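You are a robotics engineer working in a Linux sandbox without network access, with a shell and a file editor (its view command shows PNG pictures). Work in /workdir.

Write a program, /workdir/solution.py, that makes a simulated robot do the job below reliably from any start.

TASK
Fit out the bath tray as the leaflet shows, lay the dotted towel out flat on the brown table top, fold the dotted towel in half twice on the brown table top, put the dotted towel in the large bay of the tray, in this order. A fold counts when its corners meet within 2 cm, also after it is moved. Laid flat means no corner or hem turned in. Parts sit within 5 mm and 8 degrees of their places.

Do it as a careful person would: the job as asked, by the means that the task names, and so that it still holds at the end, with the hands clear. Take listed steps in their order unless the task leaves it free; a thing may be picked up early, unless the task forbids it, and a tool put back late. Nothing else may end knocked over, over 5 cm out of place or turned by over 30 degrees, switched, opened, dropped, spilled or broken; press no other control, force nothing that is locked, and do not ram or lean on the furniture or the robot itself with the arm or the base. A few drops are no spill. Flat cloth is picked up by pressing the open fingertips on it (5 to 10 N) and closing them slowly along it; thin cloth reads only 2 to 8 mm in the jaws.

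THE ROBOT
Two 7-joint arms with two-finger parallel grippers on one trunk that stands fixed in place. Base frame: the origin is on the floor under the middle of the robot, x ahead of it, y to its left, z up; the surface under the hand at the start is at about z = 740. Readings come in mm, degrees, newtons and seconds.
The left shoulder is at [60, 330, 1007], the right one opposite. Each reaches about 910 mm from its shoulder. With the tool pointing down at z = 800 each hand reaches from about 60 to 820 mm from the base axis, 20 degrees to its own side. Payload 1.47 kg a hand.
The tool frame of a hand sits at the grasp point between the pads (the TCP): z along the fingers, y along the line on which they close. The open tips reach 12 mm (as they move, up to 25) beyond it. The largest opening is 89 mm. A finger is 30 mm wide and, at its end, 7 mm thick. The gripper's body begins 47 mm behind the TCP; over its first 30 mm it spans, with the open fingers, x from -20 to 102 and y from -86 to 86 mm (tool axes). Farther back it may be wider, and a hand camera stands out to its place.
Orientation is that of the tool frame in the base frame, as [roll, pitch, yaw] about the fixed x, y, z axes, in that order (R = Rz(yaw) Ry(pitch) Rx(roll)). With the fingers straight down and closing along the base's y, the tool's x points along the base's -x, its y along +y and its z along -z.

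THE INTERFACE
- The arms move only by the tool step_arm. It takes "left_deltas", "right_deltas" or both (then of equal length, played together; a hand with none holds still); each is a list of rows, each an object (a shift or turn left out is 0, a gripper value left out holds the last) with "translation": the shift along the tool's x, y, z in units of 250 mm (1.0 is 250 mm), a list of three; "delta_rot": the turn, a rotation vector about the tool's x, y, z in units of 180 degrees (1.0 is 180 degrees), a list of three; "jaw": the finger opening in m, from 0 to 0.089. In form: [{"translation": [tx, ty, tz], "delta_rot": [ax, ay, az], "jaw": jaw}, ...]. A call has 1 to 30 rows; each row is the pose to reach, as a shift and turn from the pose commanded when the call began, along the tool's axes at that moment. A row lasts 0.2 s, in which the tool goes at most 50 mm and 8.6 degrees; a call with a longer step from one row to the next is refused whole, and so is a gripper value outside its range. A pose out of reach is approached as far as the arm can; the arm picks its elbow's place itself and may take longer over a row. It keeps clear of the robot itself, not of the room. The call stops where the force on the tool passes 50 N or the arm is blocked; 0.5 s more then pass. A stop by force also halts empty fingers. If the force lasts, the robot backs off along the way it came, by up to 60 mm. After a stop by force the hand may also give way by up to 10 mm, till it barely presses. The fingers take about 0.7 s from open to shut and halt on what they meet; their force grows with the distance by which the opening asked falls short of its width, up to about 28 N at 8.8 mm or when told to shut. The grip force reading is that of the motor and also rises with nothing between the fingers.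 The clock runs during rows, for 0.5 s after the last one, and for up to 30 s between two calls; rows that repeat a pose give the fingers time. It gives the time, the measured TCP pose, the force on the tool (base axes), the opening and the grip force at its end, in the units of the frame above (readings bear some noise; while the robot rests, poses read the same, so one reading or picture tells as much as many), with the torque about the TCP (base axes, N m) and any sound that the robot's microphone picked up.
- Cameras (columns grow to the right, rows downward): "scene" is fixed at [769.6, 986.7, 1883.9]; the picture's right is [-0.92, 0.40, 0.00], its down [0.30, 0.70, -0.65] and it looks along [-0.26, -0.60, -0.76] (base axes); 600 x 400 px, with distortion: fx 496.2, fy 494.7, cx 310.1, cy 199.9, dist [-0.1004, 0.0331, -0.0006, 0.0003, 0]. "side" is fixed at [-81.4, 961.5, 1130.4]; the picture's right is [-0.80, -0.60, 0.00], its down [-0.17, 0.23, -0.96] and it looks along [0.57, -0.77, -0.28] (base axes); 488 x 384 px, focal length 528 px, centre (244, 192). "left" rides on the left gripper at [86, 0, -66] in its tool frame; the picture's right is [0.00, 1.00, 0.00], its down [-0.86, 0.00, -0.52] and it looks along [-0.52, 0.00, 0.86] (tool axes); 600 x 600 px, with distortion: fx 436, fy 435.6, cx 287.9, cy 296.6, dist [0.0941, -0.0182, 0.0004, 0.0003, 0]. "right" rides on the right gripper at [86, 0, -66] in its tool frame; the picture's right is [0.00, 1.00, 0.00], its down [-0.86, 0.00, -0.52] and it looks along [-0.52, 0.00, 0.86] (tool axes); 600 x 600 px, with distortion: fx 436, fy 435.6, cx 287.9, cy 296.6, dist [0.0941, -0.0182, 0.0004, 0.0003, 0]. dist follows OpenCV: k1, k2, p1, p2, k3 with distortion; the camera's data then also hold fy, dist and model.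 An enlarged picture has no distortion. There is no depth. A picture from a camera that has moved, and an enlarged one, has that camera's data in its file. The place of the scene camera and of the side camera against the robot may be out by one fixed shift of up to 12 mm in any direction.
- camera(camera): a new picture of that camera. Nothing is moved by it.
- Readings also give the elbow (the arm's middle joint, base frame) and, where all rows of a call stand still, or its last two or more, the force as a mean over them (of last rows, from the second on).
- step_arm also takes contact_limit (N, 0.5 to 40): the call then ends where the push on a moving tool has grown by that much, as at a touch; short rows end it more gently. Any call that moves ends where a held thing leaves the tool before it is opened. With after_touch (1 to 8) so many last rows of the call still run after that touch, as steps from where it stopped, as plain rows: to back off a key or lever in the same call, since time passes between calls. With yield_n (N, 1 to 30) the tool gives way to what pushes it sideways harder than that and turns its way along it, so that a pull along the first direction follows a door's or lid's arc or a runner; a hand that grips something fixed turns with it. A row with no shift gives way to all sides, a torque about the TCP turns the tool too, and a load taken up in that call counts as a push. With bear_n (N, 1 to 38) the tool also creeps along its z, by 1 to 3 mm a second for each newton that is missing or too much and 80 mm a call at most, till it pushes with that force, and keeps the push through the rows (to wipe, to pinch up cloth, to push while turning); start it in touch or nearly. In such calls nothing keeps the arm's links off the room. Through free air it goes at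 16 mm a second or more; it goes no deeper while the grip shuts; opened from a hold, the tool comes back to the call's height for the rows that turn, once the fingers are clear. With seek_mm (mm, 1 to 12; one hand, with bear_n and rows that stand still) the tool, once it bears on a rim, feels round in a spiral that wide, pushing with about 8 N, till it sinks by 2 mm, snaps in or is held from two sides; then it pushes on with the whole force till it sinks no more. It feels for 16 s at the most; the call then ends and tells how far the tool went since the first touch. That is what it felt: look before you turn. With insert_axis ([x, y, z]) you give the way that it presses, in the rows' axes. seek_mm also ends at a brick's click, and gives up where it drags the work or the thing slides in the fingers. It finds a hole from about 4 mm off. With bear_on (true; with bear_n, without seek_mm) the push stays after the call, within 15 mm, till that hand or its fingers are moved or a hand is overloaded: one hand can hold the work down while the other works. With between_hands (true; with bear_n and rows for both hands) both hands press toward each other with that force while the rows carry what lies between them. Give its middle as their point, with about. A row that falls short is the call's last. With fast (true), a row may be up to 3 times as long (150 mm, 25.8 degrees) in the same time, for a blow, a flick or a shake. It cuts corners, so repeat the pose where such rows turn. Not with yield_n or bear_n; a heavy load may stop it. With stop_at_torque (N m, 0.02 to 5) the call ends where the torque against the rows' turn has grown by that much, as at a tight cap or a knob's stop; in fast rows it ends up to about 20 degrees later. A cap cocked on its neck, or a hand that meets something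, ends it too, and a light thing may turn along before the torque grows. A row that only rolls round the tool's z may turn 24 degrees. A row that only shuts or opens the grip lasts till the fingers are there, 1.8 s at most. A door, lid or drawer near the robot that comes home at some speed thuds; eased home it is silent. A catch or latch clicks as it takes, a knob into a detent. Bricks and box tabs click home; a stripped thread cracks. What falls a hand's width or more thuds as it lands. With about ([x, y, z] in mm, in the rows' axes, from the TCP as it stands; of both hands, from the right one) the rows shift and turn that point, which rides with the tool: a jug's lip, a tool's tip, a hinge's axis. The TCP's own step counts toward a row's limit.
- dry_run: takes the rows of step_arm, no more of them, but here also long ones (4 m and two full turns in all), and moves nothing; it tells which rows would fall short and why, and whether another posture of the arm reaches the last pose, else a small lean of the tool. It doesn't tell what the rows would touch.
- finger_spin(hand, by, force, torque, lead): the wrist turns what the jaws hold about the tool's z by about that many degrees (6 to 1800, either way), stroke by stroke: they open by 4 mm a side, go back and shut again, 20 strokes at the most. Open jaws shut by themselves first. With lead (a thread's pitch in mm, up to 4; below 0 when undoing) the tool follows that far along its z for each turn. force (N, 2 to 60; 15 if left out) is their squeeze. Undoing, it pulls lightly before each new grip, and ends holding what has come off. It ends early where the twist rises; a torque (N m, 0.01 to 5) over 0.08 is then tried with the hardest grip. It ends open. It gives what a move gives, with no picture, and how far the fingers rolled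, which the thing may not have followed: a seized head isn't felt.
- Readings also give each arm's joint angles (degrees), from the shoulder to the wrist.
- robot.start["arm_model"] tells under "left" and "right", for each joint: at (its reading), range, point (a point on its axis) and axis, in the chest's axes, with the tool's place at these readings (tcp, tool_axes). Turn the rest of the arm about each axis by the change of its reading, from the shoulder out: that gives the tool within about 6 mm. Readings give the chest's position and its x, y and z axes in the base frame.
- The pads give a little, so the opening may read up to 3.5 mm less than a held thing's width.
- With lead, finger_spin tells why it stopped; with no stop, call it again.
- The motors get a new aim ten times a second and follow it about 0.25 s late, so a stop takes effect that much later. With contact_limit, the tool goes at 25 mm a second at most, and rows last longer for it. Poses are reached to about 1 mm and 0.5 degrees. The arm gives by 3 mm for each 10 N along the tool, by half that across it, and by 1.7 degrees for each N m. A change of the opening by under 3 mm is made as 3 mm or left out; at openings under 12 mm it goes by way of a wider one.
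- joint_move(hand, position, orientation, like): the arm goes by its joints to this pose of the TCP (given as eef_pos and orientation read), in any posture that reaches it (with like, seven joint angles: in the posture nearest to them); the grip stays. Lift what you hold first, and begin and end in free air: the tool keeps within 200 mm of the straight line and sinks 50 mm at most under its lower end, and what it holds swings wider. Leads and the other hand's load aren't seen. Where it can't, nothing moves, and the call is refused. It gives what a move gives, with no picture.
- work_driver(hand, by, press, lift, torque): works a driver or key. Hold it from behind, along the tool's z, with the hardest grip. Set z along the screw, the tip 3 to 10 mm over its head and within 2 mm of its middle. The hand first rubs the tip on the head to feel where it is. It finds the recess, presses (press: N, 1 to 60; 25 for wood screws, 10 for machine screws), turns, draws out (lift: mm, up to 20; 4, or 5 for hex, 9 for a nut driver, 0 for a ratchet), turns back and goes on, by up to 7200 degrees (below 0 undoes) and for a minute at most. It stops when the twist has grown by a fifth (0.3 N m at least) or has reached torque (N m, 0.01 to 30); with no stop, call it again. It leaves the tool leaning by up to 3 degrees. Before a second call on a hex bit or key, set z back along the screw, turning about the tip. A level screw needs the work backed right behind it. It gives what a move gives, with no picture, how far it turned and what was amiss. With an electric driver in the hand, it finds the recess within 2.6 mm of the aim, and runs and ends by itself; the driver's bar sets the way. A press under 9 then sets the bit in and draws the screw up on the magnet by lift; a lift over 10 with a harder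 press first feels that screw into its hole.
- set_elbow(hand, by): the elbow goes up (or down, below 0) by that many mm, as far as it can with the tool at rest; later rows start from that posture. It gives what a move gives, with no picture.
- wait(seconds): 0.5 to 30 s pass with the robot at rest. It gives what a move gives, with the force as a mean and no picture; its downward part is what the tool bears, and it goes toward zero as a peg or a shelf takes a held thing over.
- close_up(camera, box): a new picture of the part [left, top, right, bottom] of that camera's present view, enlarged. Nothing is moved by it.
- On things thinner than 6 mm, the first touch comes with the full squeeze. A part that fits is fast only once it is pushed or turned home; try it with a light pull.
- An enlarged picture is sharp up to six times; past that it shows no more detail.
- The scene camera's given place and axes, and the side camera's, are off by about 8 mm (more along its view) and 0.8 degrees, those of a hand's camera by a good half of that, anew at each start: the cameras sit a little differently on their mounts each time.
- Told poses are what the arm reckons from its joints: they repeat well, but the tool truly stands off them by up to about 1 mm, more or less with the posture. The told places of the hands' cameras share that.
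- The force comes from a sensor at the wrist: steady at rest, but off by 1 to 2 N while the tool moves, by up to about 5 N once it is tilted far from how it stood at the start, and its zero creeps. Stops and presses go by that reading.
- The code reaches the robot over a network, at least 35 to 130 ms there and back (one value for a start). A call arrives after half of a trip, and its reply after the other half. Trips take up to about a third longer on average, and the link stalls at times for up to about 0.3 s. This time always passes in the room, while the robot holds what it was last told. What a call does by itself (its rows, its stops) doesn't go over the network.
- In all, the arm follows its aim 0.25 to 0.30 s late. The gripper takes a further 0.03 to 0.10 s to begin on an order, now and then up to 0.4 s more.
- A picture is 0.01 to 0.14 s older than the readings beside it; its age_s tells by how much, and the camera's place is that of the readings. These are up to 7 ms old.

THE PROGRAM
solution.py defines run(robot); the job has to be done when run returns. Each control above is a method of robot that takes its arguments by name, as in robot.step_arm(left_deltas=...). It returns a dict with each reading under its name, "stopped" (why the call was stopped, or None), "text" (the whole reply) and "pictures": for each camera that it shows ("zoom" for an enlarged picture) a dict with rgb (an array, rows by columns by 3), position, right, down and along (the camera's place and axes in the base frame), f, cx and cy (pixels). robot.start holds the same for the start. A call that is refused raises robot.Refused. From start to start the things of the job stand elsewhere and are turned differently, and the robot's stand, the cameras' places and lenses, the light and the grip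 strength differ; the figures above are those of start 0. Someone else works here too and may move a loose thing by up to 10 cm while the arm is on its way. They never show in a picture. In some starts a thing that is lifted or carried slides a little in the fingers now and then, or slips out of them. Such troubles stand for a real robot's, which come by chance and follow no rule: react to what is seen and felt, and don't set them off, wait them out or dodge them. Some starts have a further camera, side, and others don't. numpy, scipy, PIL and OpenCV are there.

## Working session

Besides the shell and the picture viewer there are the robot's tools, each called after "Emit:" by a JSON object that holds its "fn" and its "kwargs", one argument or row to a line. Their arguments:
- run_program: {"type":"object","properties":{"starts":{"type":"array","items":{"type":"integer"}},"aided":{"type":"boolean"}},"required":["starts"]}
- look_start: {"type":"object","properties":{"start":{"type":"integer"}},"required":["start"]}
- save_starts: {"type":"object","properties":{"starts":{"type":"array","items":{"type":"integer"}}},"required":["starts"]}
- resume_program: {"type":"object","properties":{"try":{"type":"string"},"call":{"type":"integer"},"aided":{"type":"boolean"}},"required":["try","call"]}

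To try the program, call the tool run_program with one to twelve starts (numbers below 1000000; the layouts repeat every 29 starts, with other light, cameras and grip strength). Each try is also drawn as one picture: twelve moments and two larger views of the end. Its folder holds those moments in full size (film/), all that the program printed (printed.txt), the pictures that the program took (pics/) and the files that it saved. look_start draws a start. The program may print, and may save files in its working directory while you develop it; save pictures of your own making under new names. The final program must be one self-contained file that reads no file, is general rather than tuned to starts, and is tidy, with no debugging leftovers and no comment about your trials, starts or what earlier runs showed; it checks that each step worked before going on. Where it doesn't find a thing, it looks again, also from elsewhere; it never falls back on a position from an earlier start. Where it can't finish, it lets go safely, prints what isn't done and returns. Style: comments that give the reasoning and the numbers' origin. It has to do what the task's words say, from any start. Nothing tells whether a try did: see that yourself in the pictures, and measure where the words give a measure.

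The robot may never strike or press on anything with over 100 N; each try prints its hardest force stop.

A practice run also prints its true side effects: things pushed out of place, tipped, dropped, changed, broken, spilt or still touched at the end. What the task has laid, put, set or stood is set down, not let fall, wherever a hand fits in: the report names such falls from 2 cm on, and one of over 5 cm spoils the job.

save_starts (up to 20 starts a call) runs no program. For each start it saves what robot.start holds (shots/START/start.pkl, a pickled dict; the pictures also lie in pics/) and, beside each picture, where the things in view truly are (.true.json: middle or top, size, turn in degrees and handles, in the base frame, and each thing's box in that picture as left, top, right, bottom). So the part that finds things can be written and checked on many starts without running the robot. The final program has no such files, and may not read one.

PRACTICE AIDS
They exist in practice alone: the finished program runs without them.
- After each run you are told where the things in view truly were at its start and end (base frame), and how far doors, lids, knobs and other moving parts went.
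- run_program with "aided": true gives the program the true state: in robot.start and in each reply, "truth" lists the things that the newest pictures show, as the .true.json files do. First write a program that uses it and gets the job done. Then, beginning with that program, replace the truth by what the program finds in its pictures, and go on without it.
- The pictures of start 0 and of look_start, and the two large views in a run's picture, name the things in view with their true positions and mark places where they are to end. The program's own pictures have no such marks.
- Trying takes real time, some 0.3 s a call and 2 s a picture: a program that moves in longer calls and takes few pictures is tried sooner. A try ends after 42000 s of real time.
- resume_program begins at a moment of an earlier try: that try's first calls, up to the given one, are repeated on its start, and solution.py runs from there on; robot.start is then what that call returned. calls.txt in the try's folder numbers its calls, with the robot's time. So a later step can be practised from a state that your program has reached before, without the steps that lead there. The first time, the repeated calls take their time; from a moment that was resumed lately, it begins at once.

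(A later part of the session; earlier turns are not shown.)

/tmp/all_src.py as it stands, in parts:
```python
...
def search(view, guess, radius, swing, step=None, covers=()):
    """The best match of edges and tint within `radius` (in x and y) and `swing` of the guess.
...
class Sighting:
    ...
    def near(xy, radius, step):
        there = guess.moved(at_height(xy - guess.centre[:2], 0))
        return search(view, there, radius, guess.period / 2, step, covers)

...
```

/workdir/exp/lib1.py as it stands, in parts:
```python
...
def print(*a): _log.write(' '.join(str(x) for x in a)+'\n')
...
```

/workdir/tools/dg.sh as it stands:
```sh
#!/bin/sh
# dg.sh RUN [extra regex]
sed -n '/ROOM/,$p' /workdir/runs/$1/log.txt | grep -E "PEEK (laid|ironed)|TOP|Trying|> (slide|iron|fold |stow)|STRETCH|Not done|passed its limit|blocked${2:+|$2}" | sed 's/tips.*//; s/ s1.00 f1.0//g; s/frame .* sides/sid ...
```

```bash
cd /workdir; cat src/g_cloth.py; cat tools/fs.py
```

```text
# ---------------------------------------------------------------------------------------------
# Reading the towel
#
# Its dots stand in 30 rows parallel to the short hems, 13.7 apart both ways, every other row set
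# off by half. Places on the cloth are (along the long hem, along the short hem) from a corner.
# A fold cuts through dots and a hem never does, which tells a corner from a mere point.
# ---------------------------------------------------------------------------------------------

LONG, SHORT = 410.0, 320.0
HALF_PITCH = 6.83
GLARE = 1.5             # by how much the white cloth's outline seems to lie outside its hem


class CornerPattern:
    """The dots round a corner; the row along its short hem is a full one or an offset one."""

    def __init__(self, offset):
        steps = grid(range(-3, 10, 2), range(10))
        steps = steps[((steps[:, 0] // 2 + steps[:, 1] + offset) % 2 == 1) & (steps.sum(1) < 11)]
        dots = HALF_PITCH * steps[np.argsort(steps.max(1) + steps.sum(1) / 2)]
        self.dots = dots[dots.min(1) > 0]
        self.left_out = dots[(dots[:, 0] > 0) & (dots[:, 1] == 0)][:2]  # the hem would cut them
        self.beyond = dots[(dots[:, 0] < 0) & (dots[:, 1] > 0)][:5]

    def carry(self, found, places):
        """Where places on the cloth lie, going by the nearest of the dots found so far."""
        known = np.c_[self.dots[:found.shape[1]], np.ones(found.shape[1])]
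        shares = []
        for place in places:
            weights = np.exp(-norm(known[:, :2] - place) / 9)
            shares.append([*place, 1] @ np.linalg.pinv(known * weights[:, None]) * weights)
        return np.array(shares) @ found

    def hems(self, found):
        """What a millimetre along either hem comes to on the table."""
        known = self.dots[:found.shape[1]]
        return np.linalg.pinv(known - known.mean(0)) @ found


class Tip:
    """A place to take the towel by. A true corner has `hems`: its long and its short one's way."""

    def __init__(self, place, inward, hems=None, score=1.0, free=1.0):
        self.place, self.inward, self.hems = place, unit(inward), hems
        self.score = score      # how surely it is a corner
        self.free = free        # the share of bare table round it
        self.missing = 0.0      # by how much the cloth falls short of it

    def bite(self, depth):
        return self.place + depth * self.inward


class Cloth:
    """The towel as one view shows it."""

    def __init__(self, view, centre, radius, z=TABLE + 3, covers=()):
        self.plan = plan = Plan(view, centre[:2] - radius, centre[:2] + radius, z, 0.6, covers)
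        dots = dots_of(plan).astype(np.uint8)
        self.dots = plan.low + cv2.connectedComponentsWithStats(dots)[3][1:] * plan.step
        near = plan.seen & (cv2.distanceTransform(1 - dots, cv2.DIST_L2, 3) * plan.step < 13)
        red, blue = np.moveaxis(plan.tones[..., :2] + plan.tones[..., 2:], -1, 0)
        brightest = cv2.dilate(blur(blue, 1), disc(6 / plan.step))
        # The tray's floor can be as bright as the cloth, but is as warm in colour as the table;
        # white comes out about 0.4 cooler, and the dots more still.
        cool = near * blur(blue - red, 1)
        self.white = (cool > 0.18) & (blue > np.maximum(brightest - 0.5, 0.3))
        self.mask = self.white | (cool > 0.45)
        solid = cv2.morphologyEx(self.mask.astype(np.uint8), cv2.MORPH_CLOSE, disc(3))
        contours, _ = cv2.findContours(cv2.morphologyEx(solid, cv2.MORPH_OPEN, disc(3)),
                                       cv2.RETR_EXTERNAL, cv2.CHAIN_APPROX_NONE)
        contour = max(contours, key=cv2.contourArea, default=np.zeros((1, 1, 2), np.int32))
        self.area = cv2.contourArea(contour) * plan.step ** 2
        self.outline = plan.low + contour[:, 0] * plan.step
        inner_sight = cv2.erode(plan.seen.astype(np.uint8), disc(5), borderValue=0)
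        self.cut = self.share(inner_sight, self.outline[None])[0] < 0.5

    def share(self, mask, points):
        return sample(mask.astype(np.float32), (points - self.plan.low) / self.plan.step)

    def match(self, pattern):
        """Try every three neighbouring dots as the first three of a corner.

        The pattern has to go on from them inward, and to end at both hems with a white margin.
        """
        tree = cKDTree(self.dots)
        near = tree.query(self.dots, 7)[1]
        found = np.vstack([self.dots[near[:, [0, *pair]]]
                           for pair in itertools.permutations(range(1, 7), 2)])
        fit, weights = 0, 1 / pattern.dots[3:].sum(1)
        for place, weight in zip(pattern.dots[3:], weights / weights.sum()):
            guess = pattern.carry(found, [place])
            miss, index = tree.query(guess)
            found = np.hstack([found, np.where(miss[..., None] < 4.5, self.dots[index], guess)])
            fit = fit + weight * np.clip(1.4 - miss[:, 0] / 4, 0, 1)

        def beside_hems(mask, inset, line):
            return np.minimum(*[self.share(mask, pattern.carry(found, places)).mean(1)
                                for places in (grid([inset], line), grid(line, [inset]))])

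        margin = beside_hems(self.white, 2.0, np.arange(3, 46, 2))
        free = beside_hems(self.plan.seen & ~self.mask, -5, np.arange(0, 30, 2))
        left_out = self.share(self.white, pattern.carry(found, pattern.left_out + [0, 2])).mean(1)
        goes_on = (tree.query(pattern.carry(found, pattern.beyond))[0] < 3).mean(1)
        hems = pattern.hems(found[:, :7])
        most, least = np.linalg.svd(hems, compute_uv=False).T
        regular = np.clip(2 * least - 0.6, 0, 1) * np.clip(4.6 - 3 * most, 0, 1)
        scores = fit * regular * margin * (0.5 + 0.5 * left_out) * np.minimum(1.2 - goes_on, 1)
        places = pattern.carry(found, [(0, 0)])[:, 0]
        return [Tip(places[k], hems[k].sum(0), unit(hems[k]), scores[k], free[k])
                for k in np.flatnonzero(scores > 0.62)]

    def corners(self):
        """The true corners that lie open, on the table or on other cloth; the surest first."""
        corners = []
        if len(self.dots) > 12:
            matches = self.match(CornerPattern(0)) + self.match(CornerPattern(1))
            for corner in sorted(matches, key=lambda corner: -corner.score - corner.free):
                if all(norm(corner.place - other.place) > 20 for other in corners):
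                    corners.append(corner)
        return corners

    def tips(self):
        """Corners that can be taken alone, then the outline's other sharp points."""
        tips = [corner for corner in self.corners() if corner.free > 0.8]
        arms = unit([np.roll(self.outline, way * 42, 0) - self.outline for way in (1, -1)])
        inward = unit(arms.sum(0))
        convex = self.share(self.mask, (self.outline + 8 * inward)[None])[0] > 0.5
        whole = ~(self.cut | np.roll(self.cut, 20) | np.roll(self.cut, -20))
        sharpness = np.where(convex & whole, (arms[0] * arms[1]).sum(1), -1)
        for k in np.argsort(-sharpness)[:np.sum(sharpness > -0.75)]:
            if all(norm(self.outline[k] - other.place) > 30 for other in tips):
                tips.append(Tip(self.outline[k], inward[k], score=0.2 + 0.2 * sharpness[k]))
        return tips

    def box(self):
        """The corners of the least rectangle round it: near right, near left, far right, far left."""
        points = cv2.boxPoints(cv2.minAreaRect(self.outline.astype(np.float32))).astype(float)
        return np.array([max(points, key=lambda point: point @ way) for way in grid((-1, 1), (-1, 1))])

    def frame(self):
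        """The same four as the hems give them, whatever has become of the corners themselves.

        Each is where the two sides' lines cross, fitted over 90 mm beside what is missing.
        """
        box, frame = self.box(), []
        for k, corner in enumerate(box):
            axes = unit(box[[k ^ 1, k ^ 2]] - corner)
            local, fits = (self.outline - corner) @ axes.T, []
            start = np.clip(1.5 * norm(local).min() + 8, 30, 90)
            for along, across in (local.T, local.T[::-1]):
                side = (abs(along - start - 45) < 45) & (across < 0.5 * along + 10)
                fits.append(np.polyfit(along[side], across[side], 1) if side.sum() > 30 else (0, 30))
            (slope_a, offset_a), (slope_b, offset_b) = fits
            crossing = np.linalg.solve([[-slope_a, 1], [1, -slope_b]], [offset_a, offset_b])
            frame.append(Tip(corner + (crossing + GLARE) @ axes, axes.sum(0)))
            frame[k].missing = norm(self.outline - frame[k].place).min()
        return frame

    def middle(self, first, second):
        """The middle of the side between two corners of the frame, facing the opposite one."""
        places = np.array([corner.place for corner in self.frame()])
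        middle = places[[first, second]].mean(0)
        return Tip(middle, places.mean(0) - middle)

    def sides(self):
        """The lengths of the frame's right, left, near and far side."""
        places = np.array([corner.place for corner in self.frame()])
        return norm(places[[0, 1, 0, 2]] - places[[2, 3, 1, 3]])

    def measures(self, depth, width):
        """Tells if it is about that deep (along x) and wide."""
        return abs(self.sides() - np.repeat((depth, width), 2)).max() < 30
#!/usr/bin/env python3
"""fs.py RUN : true corners through the last fold sequence"""
import sys,re
for r in sys.argv[1:]:
    L=open(f'/workdir/runs/{r}/log.txt').read().split('\n'); print('==',r)
    idx=[i for i,l in enumerate(L) if re.search(r'> fold( |$)',l)]
    if not idx: continue
    tops=[i for i in range(idx[-1]) if ' TOP ' in L[i]]
    v=''
    for l in L[tops[-1]:]:
        m=re.search(r'look \w+ view(\d+)',l)
        if m: v=m.group(1)
        m=re.search(r'^\[(\d+) .*?\] (PEEK \w+( \w+)?|TOP).*? (\[\[.*?\]\]) open \S+ top (\S+)',l)
        if m: print(m.group(1),'v'+v,m.group(2).replace('PEEK ',''),m.group(4).replace('],[',' | ').strip('[]'),'top',m.group(5))
        elif re.search(r'> (fold|stow|iron|unfold)|Trying',l): print('  ',l.split('] ',1)[1][:60])
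        elif 'PINCHED' in l: print('     ',l.split('] ',1)[1][:60])
```

```bash
cd /workdir; for s in 200 198 204 224 183 207 184; do python3 tools/fs.py 036_start$s | cut -c1-140; done
```

```text
== 036_start200
430 v TOP 302,283,741 | 312,276,743 | 297,-123,747 | 282,-120,741 top 757.0
   > fold [right:[<pt 307,280 a-48 s1.00 f1.0>,1] 54,left:[<pt 
      PINCHED {right:3.6}
      PINCHED {left:3.9}
451 v87 held 342,235,773 | 346,231,781 | 300,-120,747 | 284,-117,741 top 796.0
453 v88 laid 317,-92,758 | 318,-95,767 | 300,-121,748 | 284,-118,741 top 777.0
464 v89 let right 289,-115,755 | 290,-118,752 | 297,-123,744 | 282,-119,741 top 768.0
   > iron {right:<pt 285,-121 a42 s1.00 f1.0>,left:<pt 429,-135
   > stow
476 v90 TOP 290,-118,752 | 293,-118,749 | 302,-121,743 | 288,-117,741 top 768.0
      PINCHED {right:7.5}
489 v93 held 297,-67,785 | 306,-68,779 | 309,-57,760 | 297,-66,758 top 790.0
492 v94 laid 409,-306,782 | 410,-313,777 | 422,-315,760 | 411,-305,754 top 789.0
496 v95 let right 379,-299,757 | 381,-301,755 | 379,-311,747 | 389,-300,747 top 775.0
   > iron {right:<pt 373,-358 a-0 s1.00 f1.0>} 753.6 90
502 v96 TOP 385,-297,757 | 387,-300,755 | 385,-309,747 | 395,-297,747 top 775.0
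== 036_start198
436 v TOP 392,-107,742 | 403,-100,743 | 434,298,752 | 434,302,747 top 753.0
   > fold [right:[<pt 433,304 a-50 s1.00 f1.0>,1] 54,left:[<pt 
      PINCHED {right:4.1}
      PINCHED {left:3.2}
456 v86 held 391,-98,742 | 402,-90,743 | 467,241,794 | 468,254,780 top 794.0
458 v87 laid 390,-100,742 | 401,-92,744 | 428,-77,785 | 434,-79,767 top 785.0
467 v88 let right 373,-108,737 | 380,-104,740 | 387,-114,763 | 400,-103,758 top 763.0
   > iron {right:<pt 396,-103 a40 s1.00 f1.0>,left:<pt 540,-122
   > stow
478 v89 TOP 374,-108,735 | 377,-107,738 | 383,-116,755 | 389,-103,757 top 757.0
   > iron {right:<pt 377,-115 a37 s1.00 f1.0>} 747.6 90
   > stow
487 v90 TOP 374,-108,734 | 376,-108,737 | 371,-120,737 | 371,-118,745 top 763.0
      PINCHED {right:8.1}
499 v93 held 393,-73,759 | 398,-60,777 | 386,-67,779 | 395,-70,794 top 796.0
502 v94 laid 523,-268,749 | 524,-270,779 | 518,-258,781 | 512,-265,793 top 795.0
505 v95 let right 495,-264,749 | 497,-266,750 | 485,-259,748 | 481,-256,767 top 773.0
   > iron {right:<pt 472,-308 a0 s1.00 f1.0>} 753.6 90
511 v96 TOP 459,-260,748 | 459,-261,749 | 456,-253,747 | 453,-255,765 top 778.0
   > iron {right:<pt 450,-249 a-43 s1.00 f1.0>} 753.6 90
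513 v97 TOP 459,-260,748 | 459,-261,749 | 456,-253,747 | 453,-255,765 top 778.0
== 036_start204
408 v TOP 386,296,748 | 391,305,741 | 374,-107,743 | 384,-108,748 top 753.0
   > fold [right:[<pt 389,304 a-47 s1.00 f1.0>,1] 54,left:[<pt 
      PINCHED {right:2.9}
      PINCHED {left:3.2}
426 v90 held 421,243,785 | 428,263,770 | 373,-98,743 | 383,-99,748 top 791.0
428 v91 laid 404,-79,781 | 414,-82,754 | 370,-98,743 | 380,-99,748 top 781.0
437 v92 let right 374,-102,749 | 403,-88,756 | 367,-95,743 | 376,-98,748 top 769.0
   > iron {right:<pt 375,-109 a43 s1.00 f1.0>,left:<pt 520,-120
   > stow
448 v93 TOP 376,-103,748 | 396,-99,758 | 369,-96,743 | 377,-99,747 top 758.0
   > stow
458 v94 TOP 357,-94,748 | 376,-92,758 | 350,-87,742 | 358,-90,747 top 758.0
   > iron {right:<pt 352,-90 a33 s1.00 f1.0>} 747.6 90
   > stow
466 v95 TOP 358,-94,747 | 378,-90,758 | 352,-86,742 | 359,-90,746 top 758.0
   > stow
475 v96 TOP 340,-86,748 | 359,-83,758 | 334,-77,742 | 341,-82,747 top 758.0
      PINCHED {right:6.1}
487 v99 held 369,-54,757 | 376,-48,785 | 360,-53,754 | 369,-51,758 top 800.0
490 v100 laid 449,-270,754 | 448,-279,782 | 452,-255,751 | 450,-265,756 top 799.0
493 v101 let right 434,-253,747 | 434,-269,758 | 453,-246,749 | 449,-252,752 top 769.0
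   > iron {right:<pt 422,-329 a0 s1.00 f1.0>} 753.6 90
499 v102 TOP 434,-252,747 | 433,-267,758 | 453,-246,749 | 449,-251,752 top 769.0
   > iron {right:<pt 433,-250 a-45 s1.00 f1.0>} 753.6 90
505 v103 TOP 434,-252,747 | 434,-267,757 | 453,-246,749 | 449,-251,752 top 769.0
== 036_start224
718 v TOP 370,-232,734 | 403,-233,760 | 451,155,750 | 445,168,741 top 760.0
   > fold [right:[<pt 450,165 a-56 s1.00 f1.0>,1] 54,left:[<pt 
      PINCHED {right:3.2}
      PINCHED {left:2.4}
738 v131 held 373,-222,735 | 406,-221,760 | 470,97,785 | 483,117,770 top 795.0
740 v132 laid 372,-224,737 | 409,-223,761 | 405,-206,785 | 415,-211,757 top 785.0
750 v133 let right 365,-219,735 | 386,-230,743 | 371,-237,742 | 395,-219,758 top 766.0
   > iron {right:<pt 373,-232 a34 s1.00 f1.0>,left:<pt 514,-266
   > stow
761 v134 TOP 367,-220,735 | 389,-230,743 | 374,-238,743 | 386,-225,765 top 767.0
   > stow
771 v135 TOP 360,-221,732 | 381,-232,742 | 367,-239,741 | 378,-230,765 top 767.0
      PINCHED {right:6.8}
783 v138 held 370,-182,763 | 394,-176,771 | 381,-181,764 | 386,-195,784 top 794.0
786 v139 laid 513,-395,758 | 525,-416,769 | 519,-404,762 | 506,-410,782 top 792.0
790 v140 let right 499,-390,761 | 482,-416,750 | 470,-403,749 | 471,-410,766 top 770.0
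   > iron {right:<pt 473,-458 a-0 s1.00 f1.0>} 753.6 90
796 v141 TOP 501,-388,752 | 486,-415,747 | 475,-402,749 | 478,-408,764 top 770.0
803 v142 TOP 501,-375,750 | 485,-400,747 | 475,-386,749 | 478,-394,765 top 770.0
810 v143 TOP 501,-375,749 | 487,-392,747 | 477,-377,748 | 479,-383,765 top 770.0
== 036_start183
330 v TOP 379,-95,741 | 390,-103,742 | 417,305,749 | 433,315,745 top 757.0
   > fold [right:[<pt 420,317 a-50 s1.00 f1.0>,1] 54,left:[<pt 
      PINCHED {right:3.6}
      PINCHED {left:7.6}
351 v66 held 378,-80,741 | 389,-87,743 | 439,258,776 | 462,279,772 top 789.0
353 v67 laid 376,-81,741 | 387,-88,742 | 409,-61,771 | 427,-80,753 top 774.0
363 v68 let right 375,-83,741 | 384,-91,745 | 384,-93,750 | 418,-85,754 top 768.0
   > iron {right:<pt 384,-101 a40 s1.00 f1.0>,left:<pt 528,-119
   > stow
374 v69 TOP 376,-82,741 | 385,-91,745 | 384,-93,749 | 405,-91,756 top 760.0
   > stow
384 v70 TOP 361,-76,732 | 368,-85,742 | 367,-88,748 | 386,-87,756 top 759.0
   > stow
393 v71 TOP 354,-68,719 | 358,-77,727 | 353,-80,739 | 370,-81,753 top 759.0
   > iron {right:<pt 360,-81 a28 s1.00 f1.0>} 747.6 90
   > stow
401 v72 TOP 356,-68,721 | 361,-77,729 | 356,-80,741 | 372,-81,753 top 760.0
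      PINCHED {right:6.4}
413 v75 held 367,-23,761 | 378,-17,770 | 374,-25,763 | 389,-31,772 top 790.0
416 v76 laid 510,-246,758 | 520,-253,769 | 514,-253,761 | 509,-267,775 top 792.0
420 v77 let right 518,-241,747 | 511,-262,747 | 492,-249,747 | 467,-262,758 top 766.0
   > iron {right:<pt 472,-308 a-0 s1.00 f1.0>} 753.6 90
426 v78 TOP 512,-239,747 | 509,-263,747 | 491,-249,747 | 453,-260,757 top 767.0
== 036_start207
308 v TOP 379,-147,744 | 397,-150,751 | 424,253,749 | 442,262,743 top 757.0
   > fold [right:[<pt 427,263 a-51 s1.00 f1.0>,1] 54,left:[<pt 
      PINCHED {right:2.8}
      PINCHED {left:2.8}
329 v64 held 381,-135,744 | 398,-136,751 | 447,203,775 | 473,224,773 top 791.0
331 v65 laid 380,-136,743 | 397,-138,751 | 410,-117,774 | 430,-138,755 top 778.0
342 v66 let right 376,-137,741 | 389,-143,745 | 373,-153,741 | 417,-147,757 top 761.0
   > iron {right:<pt 380,-157 a39 s1.00 f1.0>,left:<pt 524,-179
   > stow
353 v67 TOP 376,-137,741 | 389,-143,744 | 372,-153,740 | 410,-157,758 top 762.0
   > stow
363 v68 TOP 355,-125,724 | 362,-132,732 | 349,-141,723 | 378,-150,753 top 762.0
   > stow
372 v69 TOP 359,-110,695 | 360,-119,706 | 354,-128,692 | 352,-137,727 top 762.0
   > iron {right:<pt 348,-139 a21 s1.00 f1.0>} 747.6 90
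   > stow
380 v70 TOP 360,-111,695 | 361,-119,706 | 355,-129,692 | 351,-137,722 top 762.0
      PINCHED {right:4.8}
392 v73 held 357,-111,710 | 366,-118,748 | 365,-126,745 | 377,-123,769 top 798.0
395 v74 laid 676,-486,747 | 522,-360,747 | 486,-359,747 | 492,-375,760 top 795.0
399 v75 let right 673,-486,747 | 519,-362,747 | 479,-340,747 | 479,-346,758 top 774.0
   > iron {right:<pt 472,-429 a0 s1.00 f1.0>} 753.6 90
405 v76 TOP 672,-486,747 | 516,-360,747 | 475,-337,747 | 469,-343,756 top 776.0
== 036_start184
1197 v TOP 260,-181,746 | 253,-178,749 | 256,234,741 | 263,227,743 top 753.0
   > fold [right:[<pt 258,232 a-45 s1.00 f1.0>,1] 54,left:[<pt 
      PINCHED {right:3.6}
      PINCHED {left:2.7}
1218 v310 held 258,-170,747 | 252,-167,749 | 295,188,770 | 295,179,785 top 797.0
1220 v311 laid 255,-171,747 | 250,-169,749 | 288,-147,757 | 287,-149,774 top 784.0
1229 v312 let right 253,-172,746 | 248,-170,747 | 273,-158,763 | 264,-172,758 top 763.0
   > iron {right:<pt 255,-180 a45 s1.00 f1.0>,left:<pt 400,-187
   > stow
1241 v313 TOP 258,-172,745 | 252,-170,745 | 267,-167,762 | 263,-178,753 top 762.0
      PINCHED {right:6.3}
1254 v316 held 273,-134,764 | 277,-142,775 | 267,-122,791 | 277,-135,783 top 795.0
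1257 v317 laid 346,-370,760 | 339,-369,755 | 370,-366,792 | 345,-372,778 top 795.0
1260 v318 let right 334,-362,749 | 338,-358,751 | 328,-361,759 | 325,-363,755 top 767.0
   > iron {right:<pt 307,-435 a-6 s1.00 f1.0>} 753.6 90
1266 v319 TOP 319,-357,752 | 312,-359,753 | 307,-359,756 | 306,-360,750 top 777.0
```

```bash
cd /workdir; sh tools/dg.sh 036_start183 'tops' | cut -c1-190; sed -n 1,200p tools/dev.py
```

```text
[204] TOP v46 area 0.225 [[617,116,741|714,52,746|512,114,766|446,110,741]] top 798.0  sides [226,499,167,353] blunt [3,30,25,298] 
[220] STRETCHED 440.5 {left:2.4,right:2.0}
[222] laid [[471,109,741|680,-77,741|426,218,741|690,365,746]] top 773.0 
[227] TOP v50 area 0.565 [[471,109,741|679,-77,741|426,218,741|692,384,741]] top 773.0  sides [283,246,197,506] blunt [2,2,48,39] 
[235] STRETCHED 339.8 {right:2.0,left:2.0}
[238] laid [[387,-101,741|684,-52,742|689,274,747|409,302,750]] top 758.0 
[248] TOP v53 area 0.996 [[389,-102,741|691,-66,759|713,297,745|408,302,750]] top 759.0  sides [323,321,412,392] blunt [1,10,24,5] 
[248] > iron {depth:60.9}
[252] > iron {depth:88.4}
[259] TOP v54 area 1.010 [[390,-103,741|712,-97,762|714,298,745|405,304,748]] top 762.0  sides [323,321,410,400] blunt [1,4,2,5] 
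[259] > slide
[270] TOP v55 area 1.026 [[390,-103,741|710,-102,762|715,303,744|404,303,748]] top 762.0  sides [322,318,409,413] blunt [1,4,1,2] 
[270] > fold
[270] > slide
[292] laid [[388,-98,742|423,-74,776|434,277,753|419,308,748]] top 776.0 
[299] > iron 743.8 64.0
[308] TOP v61 area 0.513 [[387,-98,741|399,-106,742|405,300,749|420,310,745]] top 757.0  sides [155,158,418,409] blunt [7,9,1,2] 
[308]   tops [<C+ 405,303 a-48 s1.00 f0.5>,<C- 400,-105 a43 s0.94 f0.3>]
[308] > slide
[319] TOP v62 area 0.515 [[383,-98,741|394,-106,742|411,302,749|426,312,745]] top 757.0  sides [155,157,421,412] blunt [6,9,2,1] 
[319]   tops [<C+ 411,306 a-49 s1.00 f0.5>,<C- 395,-105 a42 s0.94 f0.3>,<C+ 550,-73 a-167 s0.87 f0.2>,<C- 560,304 a-134 s0.89 f0.0>]
[319] > slide
[330] TOP v63 area 0.516 [[379,-95,741|390,-103,742|417,305,749|433,315,745]] top 757.0  sides [156,157,423,412] blunt [8,9,2,2] 
[330]   tops [<C+ 417,309 a-51 s1.00 f0.5>,<C- 391,-103 a40 s0.97 f0.3>,<C- 409,269 a-23 s0.82 f0.4>]
[330] > fold
[353] laid [[376,-81,741|387,-88,742|409,-61,771|427,-80,753]] top 774.0 
[363] > iron 747.6 72.0
[372] > stow
[374] TOP v69 area 0.261 [[376,-82,741|385,-91,745|384,-93,749|405,-91,756]] top 760.0  sides [159,163,206,202] blunt [3,1,2,2] 
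[374]   tops [<C+ 410,114 a-52 s0.82 f1.0>,<C- 401,-94 a42 s1.00 f0.0>]
[374] > slide
[381] > stow
[384] TOP v70 area 0.259 [[361,-76,732|368,-85,742|367,-88,748|386,-87,756]] top 759.0  sides [157,161,206,202] blunt [2,2,2,2] 
[384]   tops [<C+ 409,117 a-56 s0.81 f1.0>,<C- 401,91 a-33 s0.83 f0.3>,<C- 383,-91 a38 s0.98 f0.1>]
[384] > slide
[390] > stow
[393] TOP v71 area 0.257 [[354,-68,719|358,-77,727|353,-80,739|370,-81,753]] top 759.0  sides [150,161,205,203] blunt [2,2,2,1] 
[393]   tops []
[393] > iron 747.6 90
[398] > stow
[401] TOP v72 area 0.258 [[356,-68,721|361,-77,729|356,-80,741|372,-81,753]] top 760.0  sides [152,162,205,201] blunt [2,2,2,2] 
[401]   tops []
[416] laid [[510,-246,758|520,-253,769|514,-253,761|509,-267,775]] top 792.0 
[420] > iron 753.6 90
[426] TOP v78 area 0.257 [[512,-239,747|509,-263,747|491,-249,747|453,-260,757]] top 767.0  sides [208,205,153,163] blunt [1,10,0,0] 
[426]   tops [<C- 461,-255 a-46 s0.92 f0.6>]

# ---- development logging (never part of the final file)
import os as _os, sys as _sys, time as _time, pickle as _pickle, traceback as _tb
START = int(_os.getcwd().split('start')[-1].split('_')[0]) if 'start' in _os.getcwd() else 0
_log = open('log.txt', 'w', buffering=1); _D = dict(n=0, truth=None, t0=_time.time(), t=0, views=0, cell=None)
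np.set_printoptions(precision=1, suppress=True, linewidth=250)
_NAMES = {'bottle stand': STAND, 'blue soap dish': DISH, 'yuzu soap': SOAP, 'small body wash bottle': GREEN, 'small conditioner bottle': PLAIN, 'small shampoo bottle': ORANGE, 'cypress bath tray': TRAY}
def _s(a):
    if isinstance(a, Thing): return f'<{a.shape.name} {_s(a.centre)} y{a.yaw:.1f} t{np.degrees(np.arccos(np.clip(a.axes[2,2],-1,1))):.1f} s{a.score:.2f}>'
    if isinstance(a, (Solid, Bottle)): return a.name
    if isinstance(a, Tip): return f'<{"pt" if a.hems is None else "C" + "-+"[int(np.linalg.det(a.hems) > 0)]} {a.place[0]:.0f},{a.place[1]:.0f} a{angle_of(a.inward):.0f} s{a.score:.2f} f{a.free:.1f}>'
    if isinstance(a, Pinch): return f'{a.hand}:[{_s(a.tip)},{a.facing:.0f}] {a.opening:.0f}'
    if isinstance(a, View): return f'view{a.number}'
    if isinstance(a, np.ndarray): return f'array{a.shape}' if a.size > 24 else _s(a.tolist())
    if isinstance(a, (list, tuple)): return '[' + ','.join(_s(x) for x in a) + ']'
    if isinstance(a, dict): return '{' + ','.join(f'{_s(k)}:{_s(v)}' for k, v in a.items()) + '}'
    if isinstance(a, (float, np.floating)): return f'{a:.1f}'
    return str(a)[:300] if not isinstance(a, str) else a
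def print(*a): _log.write(f'[{_D["n"]} {_D["t"]:.0f}s {_time.time()-_D["t0"]:.0f}r] ' + ' '.join(_s(x) for x in a) + '\n')
def true(name):
    for t in _D['truth'] or ():
        if t['name'] == name or _NAMES.get(t['name']) is name: return t
def _tr(shape):
    t = true(shape)
    return f"true{_s(t['centre'])} y{t['yaw']+90} t{t['tilt']}" if t else ''
def _wrap(owner, name, after=None, quiet=False):
    f = getattr(owner, name)
    def g(self, *a, **k):
        if not quiet: print('>', name, *a, *([k] if k else []))
        r = f(self, *a, **k)
        if after: after(self, r, *a, **k)
        return r
    setattr(owner, name, g)
def _called(self, r, control, **k):
    _D['n'] += 1; _D['t'] = r.get('time_s', _D['t']); _D['cell'] = self
    if r.get('truth'): _D['truth'] = r['truth']
    if _time.time() - _D['t0'] > globals().get('LIMIT', 1e9): raise RuntimeError('dev time limit')
    if control != 'camera':
        hs = [h for h in SIDE if h + '_deltas' in k or k.get('hand') == h]
        print('  .', control[:5], *[f"{h[0]}{len(k.get(h+'_deltas',[]))} {_s(self.pose(h))} F{_s(self.force(h))} w{self.opening(h)} g{self.readings[h+'_finger_force']:.0f} q{[round(v) for v in self.readings[h+'_joint angles']]}".replace(', ', ',') for h in hs])
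        for h in getattr(self, 'loads', ()):
            t = true(self.loads[h].shape)
            if t: print('  . load off', (np.array(t['centre']) - self.load_at(h, self.pose(h)).centre) @ self.axes(h), 'tilt', t['tilt'])
    if r.get('stopped'): print('  . stopped:', r['stopped'][:90])
    if 'seek_mm' in k: print('  seek:', r['text'][-260:].replace(chr(10), ' '))
def _looked(self, v, hand):
    v.number = _D['views']; _D['views'] += 1
    _os.makedirs('views', exist_ok=True)
    pic = dict(v.picture); pic['rgb'] = cv2.imencode('.png', pic['rgb'])[1]
    _pickle.dump(dict(pic=pic, hand=hand, pos=self.place(hand), rot=self.axes(hand), w=self.opening(hand), mount=v.camera.mount, tones=v.camera.table_tones, truth=_D['truth'], n=_D['n'],
                      things={k.name: (t.centre, t.axes) for k, t in self.things.items()}, loads={h: (t.shape.name, t.centre, t.axes) for h, t in self.loads.items()}), open(f'views/{v.number}.pkl', 'wb'))
    print('  look', hand, v)
def save_state(cell):
    _pickle.dump(dict(cams={h: (c.mount, c.table_tones) for h, c in cell.cameras.items()}, things={k.name: (t.centre, t.axes) for k, t in cell.things.items()}, leaflet=cell.leaflet, heap=cell.heap, edge=cell.table_edge), open('state.pkl', 'wb'))
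def load_state(cell, f):
    s = _pickle.load(open(f, 'rb')); by = {k.name: k for k in _NAMES.values()}
    for h, (m, t) in s['cams'].items(): cell.cameras[h].mount, cell.cameras[h].table_tones = m, t
    cell.things = {by[n]: Thing(by[n], *v) for n, v in s['things'].items()}; cell.leaflet, cell.heap, cell.table_edge = s['leaflet'], s['heap'], s['edge']
_wrap(Arms, 'call', _called, True); _wrap(Cell, 'look', _looked, True)
_wrap(Cell, 'recheck', lambda s, r, v, k: print('  recheck', r, s.things[k], _tr(k)), True)
_wrap(Cell, 'matches', lambda s, r, v, k, rests: print('  matches', k, r[:4], _tr(k)), True)
_wrap(Cell, 'examine', lambda s, r, k, p: print('  examined', k, s.things.get(k), _tr(k)))
_wrap(Cell, 'survey', lambda s, r: (save_state(s), print('surveyed', {h: c.mount for h, c in s.cameras.items()}, 'edge', s.table_edge, 'leaflet', s.leaflet[[0, 29], :2], *[f'\n      {_s(t)} {_tr(k)}' for k, t in s.things.items()])))
for _n in ('pick', 'set_down', 'insert', 'plan_tipping', 'recover'): _wrap(Fitter, _n)
_wrap(Fitter, 'lower', lambda s, r, *a: print('  lowered to', r), True)
_wrap(Fitter, 'fit_out', lambda s, r: (save_state(s.cell), print('FITTED')), True)
_wrap(Fitter, 'is_seated', lambda s, r, step: print('SEATED' if r else 'NOT SEATED', s.seat(*step), _tr(step[0])), True)
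_confirm = confirm
def confirm(view, guess, radius, covers=(), freedom=RESTING, least=0.6):
    t = _confirm(view, guess, radius, covers, freedom, least)
    if freedom is not RESTING or least in (0.1, 0.4): print('  confirm', view, t, 'shift', t.centre - guess.centre, _tr(t.shape))
    return t
def _tw():
    t = true('dotted towel'); return f"{_s(np.array(t['own_corners']).astype(int))} open {t['lies_open']} top {t.get('top_z')} " + str({k: v for k, v in t.items() if k not in ('name', 'centre', 'corners', 'own_corners', 'lies_open', 'top_z', 'box')} or '') if t else ''
_wrap(Folder, 'overview', lambda s, r, *a: print('TOP', r.plan.view, f'area {r.area / LONG / SHORT:.3f}', _tw(), 'frame', np.array([t.place for t in r.frame()]).round().astype(int), 'sides', r.sides().round().astype(int), 'blunt', [round(t.missing) for t in r.frame()], 'tips', r.tips()[:4]), True)
_wrap(Folder, 'close_on', lambda s, r, p: print('PINCHED', {p.hand: s.cell.opening(p.hand)}))
_wrap(Folder, 'stretch', lambda s, r: print('STRETCHED', r, {h: s.cell.opening(h) for h in s.holds}), True)
_wrap(Folder, 'find_room', lambda s, r: (save_state(s.cell), print('ROOM', r, r - [s.cell.table_edge + SHORT, s.cell.things[TRAY].centre[1] + 143])), True)
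for _n in ('take', 'let_go', 'recover', 'spread', 'smooth', 'iron', 'slide', 'draw_out', 'lay_open', 'fold', 'fold_again', 'unfold', 'stow', 'inspect'): _wrap(Folder, _n)
#HOOKS
_run = run
def run(robot):
    _D['truth'] = robot.start.get('truth')
    try: _run(robot)
    except Exception: print(_tb.format_exc()); _sys.stdout.write('EXC\n')
    print('END')
```

```bash
cd /workdir; cat > tools/f1.py <<'EOF'
#!/usr/bin/env python3
"""f1.py RUN... : fold 1 events: drift of near corners and top-minus-lower"""
import sys,re,numpy as np,json
def corners(l):
    m=re.search(r'(\[\[-?\d+,-?\d+,\d+\].*?\]\]) open',l); return np.array(json.loads(m.group(1))) if m else None
f=lambda a:','.join(f'{int(v):+d}' for v in a)
for r in sys.argv[1:]:
    L=open(f'/workdir/runs/{r}/log.txt').read().split('\n')
    last=None
    for i,l in enumerate(L):
        if ' TOP ' in l: last=corners(l); lastl=l
        if re.search(r'> fold ',l) and 'fold_again' in l.split('> fold')[1]:
            c=last; near=np.argsort(c[:,0])[:2]; near=near[np.argsort(c[near,1])]; far=np.argsort(c[:,0])[2:]; far=far[np.argsort(c[far,1])]
            out=f"{r[9:]:>4} {l.split()[0][1:]} near {f(c[near[0],:2])} {f(c[near[1],:2]-c[near[0],:2])} far {f(c[far[0],:2]-c[near[0],:2])} {f(c[far[1],:2]-c[near[1],:2])}"
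            for m in L[i+1:]:
                if '> slide' in m and 'held' not in out: out+=' SLID'
                if 'Trying' in m: out+=' TRY'; break
                k=re.search(r'PEEK (held|laid)| TOP ',m)
                if k:
                    d=corners(m); out+=f"\n      {k.group(1) or 'TOP '} drift R {f(d[near[0],:2]-c[near[0],:2])} L {f(d[near[1],:2]-c[near[1],:2])}"
                    if not k.group(1): out+=f"  top-vs-orig R {f(d[far[0],:2]-c[near[0],:2])} L {f(d[far[1],:2]-c[near[1],:2])}  top-lower R {f(d[far[0]]-d[near[0]])} L {f(d[far[1]]-d[near[1]])}"; break
            print(out.replace('\n      held',' | held').replace('\n      laid',' | laid'))
EOF
python3 tools/f1.py $(ls runs | grep ^036)
```

```text
(no output)
```

```bash
cd /workdir; grep -E "> fold " runs/036_start183/log.txt | cut -c1-300; sed -i "s/and 'fold_again' in l.split('> fold')\[1\]/and ',1\] 46' in l.replace(',-1] 46',',1] 46')/" tools/f1.py; python3 tools/f1.py $(ls runs | grep ^036)
```

```text
[270 548s 960r] > fold [right:[<pt 717,-113 a134 s1.00 f1.0>,1] 46,left:[<pt 718,300 a-136 s1.00 f1.0>,-1] 46] [[404.0,-105.5],[409.5,303.8]] <bound method _wrap.<locals>.g of <<run_path>.Folder object at 0x7fe9645b4ad0>>
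[330 662s 1204r] > fold [right:[<pt 420,317 a-50 s1.00 f1.0>,1] 54,left:[<pt 560,311 a-95 s1.00 f1.0>,-1] 54] [[384.3,-100.8],[528.3,-119.1]] <bound method _wrap.<locals>.g of <<run_path>.Folder object at 0x7fe9645b4ad0>>
 183 270 near +390,-103 +14,+406 far +320,+1 +311,+0 SLID | held drift R +2,+5 L +13,+6 | laid drift R -2,+5 L +15,+5
      TOP  drift R -3,+5 L +16,+7  top-vs-orig R +9,-3 L +1,-3  top-lower R +12,-8,+1 L -15,-10,+4
 184 923 near +252,-178 +20,+412 far +321,-1 +313,-19 SLID | held drift R +0,+6 L +6,+4 | laid drift R -5,+5 L +5,+2
      TOP  drift R -6,+5 L +2,+2  top-vs-orig R +15,+2 L +4,-10  top-lower R +21,-3,+6 L +2,-12,+13
 184 1154 near +256,-173 -4,+411 far +314,+4 +321,-13 SLID | held drift R +1,+0 L +2,-4 | laid drift R +0,-1 L +2,-4
      TOP  drift R -4,-5 L +4,-4  top-vs-orig R +2,-8 L +11,-11  top-lower R +6,-3,-3 L +7,-7,+2
 190 412 near +274,-83 -8,+411 far +319,+7 +318,-13 SLID | held drift R +0,+3 L +8,+7 | laid drift R +4,+1 L -1,+5
      TOP  drift R +4,+2 L -2,+4  top-vs-orig R +13,+1 L +5,-6  top-lower R +9,-1,+3 L +7,-10,+2
 198 408 near +411,-96 +14,+406 far +318,+7 +309,+2 | held drift R +9,+1 L +4,+0 | laid drift R -11,-5 L +10,-4
      TOP  drift R -19,-11 L +9,-8  top-vs-orig R -8,-4 L +9,-12  top-lower R +11,+7,+1 L +0,-4,+5
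 200 369 near +307,-129 -11,+412 far +317,+13 +315,+2 SLID | held drift R +0,+2 L +2,+0 | laid drift R -4,+0 L +5,+1
      TOP  drift R -4,+2 L +2,+0  top-vs-orig R +11,+1 L +12,-7  top-lower R +15,-1,+7 L +10,-7,+2
 204 356 near +378,-108 -13,+411 far +317,+12 +322,+5 | held drift R +7,+3 L +13,+4 | laid drift R +6,+3 L +13,+4
      TOP  drift R +7,+4 L +13,+3  top-vs-orig R +17,+3 L +8,-7  top-lower R +10,-1,+5 L -5,-10,+7
 207 254 near +401,-138 +7,+405 far +319,+3 +313,+9 | held drift R +8,+4 L +10,+4 | laid drift R -8,+2 L +20,+0
      TOP  drift R -14,-4 L +19,+0  top-vs-orig R +3,-7 L +2,-9  top-lower R +17,-3,+6 L -17,-9,+6
 220 276 near +400,-119 +13,+408 far +320,+3 +315,-8 | held drift R +9,+5 L +8,+3 | laid drift R +9,+5 L +6,+3
      TOP  drift R +10,+5 L +2,+6  top-vs-orig R +22,+8 L -1,+2  top-lower R +12,+3,+10 L -3,-4,+6
 220 874 near +403,-133 +7,+395 far +312,+2 +316,+9 | held drift R +5,+3 L +6,-2 | laid drift R +3,+2 L +3,-2
      TOP  drift R +6,-4 L +0,+6  top-vs-orig R +20,+0 L +4,+1  top-lower R +14,+4,+11 L +4,-5,+14
 224 422 near +423,-196 -17,+399 far +309,-8 +313,+1 | held drift R +12,-5 L +6,-7 | laid drift R +19,+4 L -16,-10
      TOP  drift R +7,-12 L -15,-8  top-vs-orig R +3,-12 L -9,-13  top-lower R -4,+0,+5 L +6,-5,+2
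 224 665 near +448,-250 -23,+409 far +309,+29 +317,+22 | held drift R +3,+7 L +4,+2 | laid drift R -22,+1 L +13,+0
      TOP  drift R -22,+2 L +13,+0  top-vs-orig R +11,+6 L +20,-13  top-lower R +33,+4,+17 L +7,-13,+7
```

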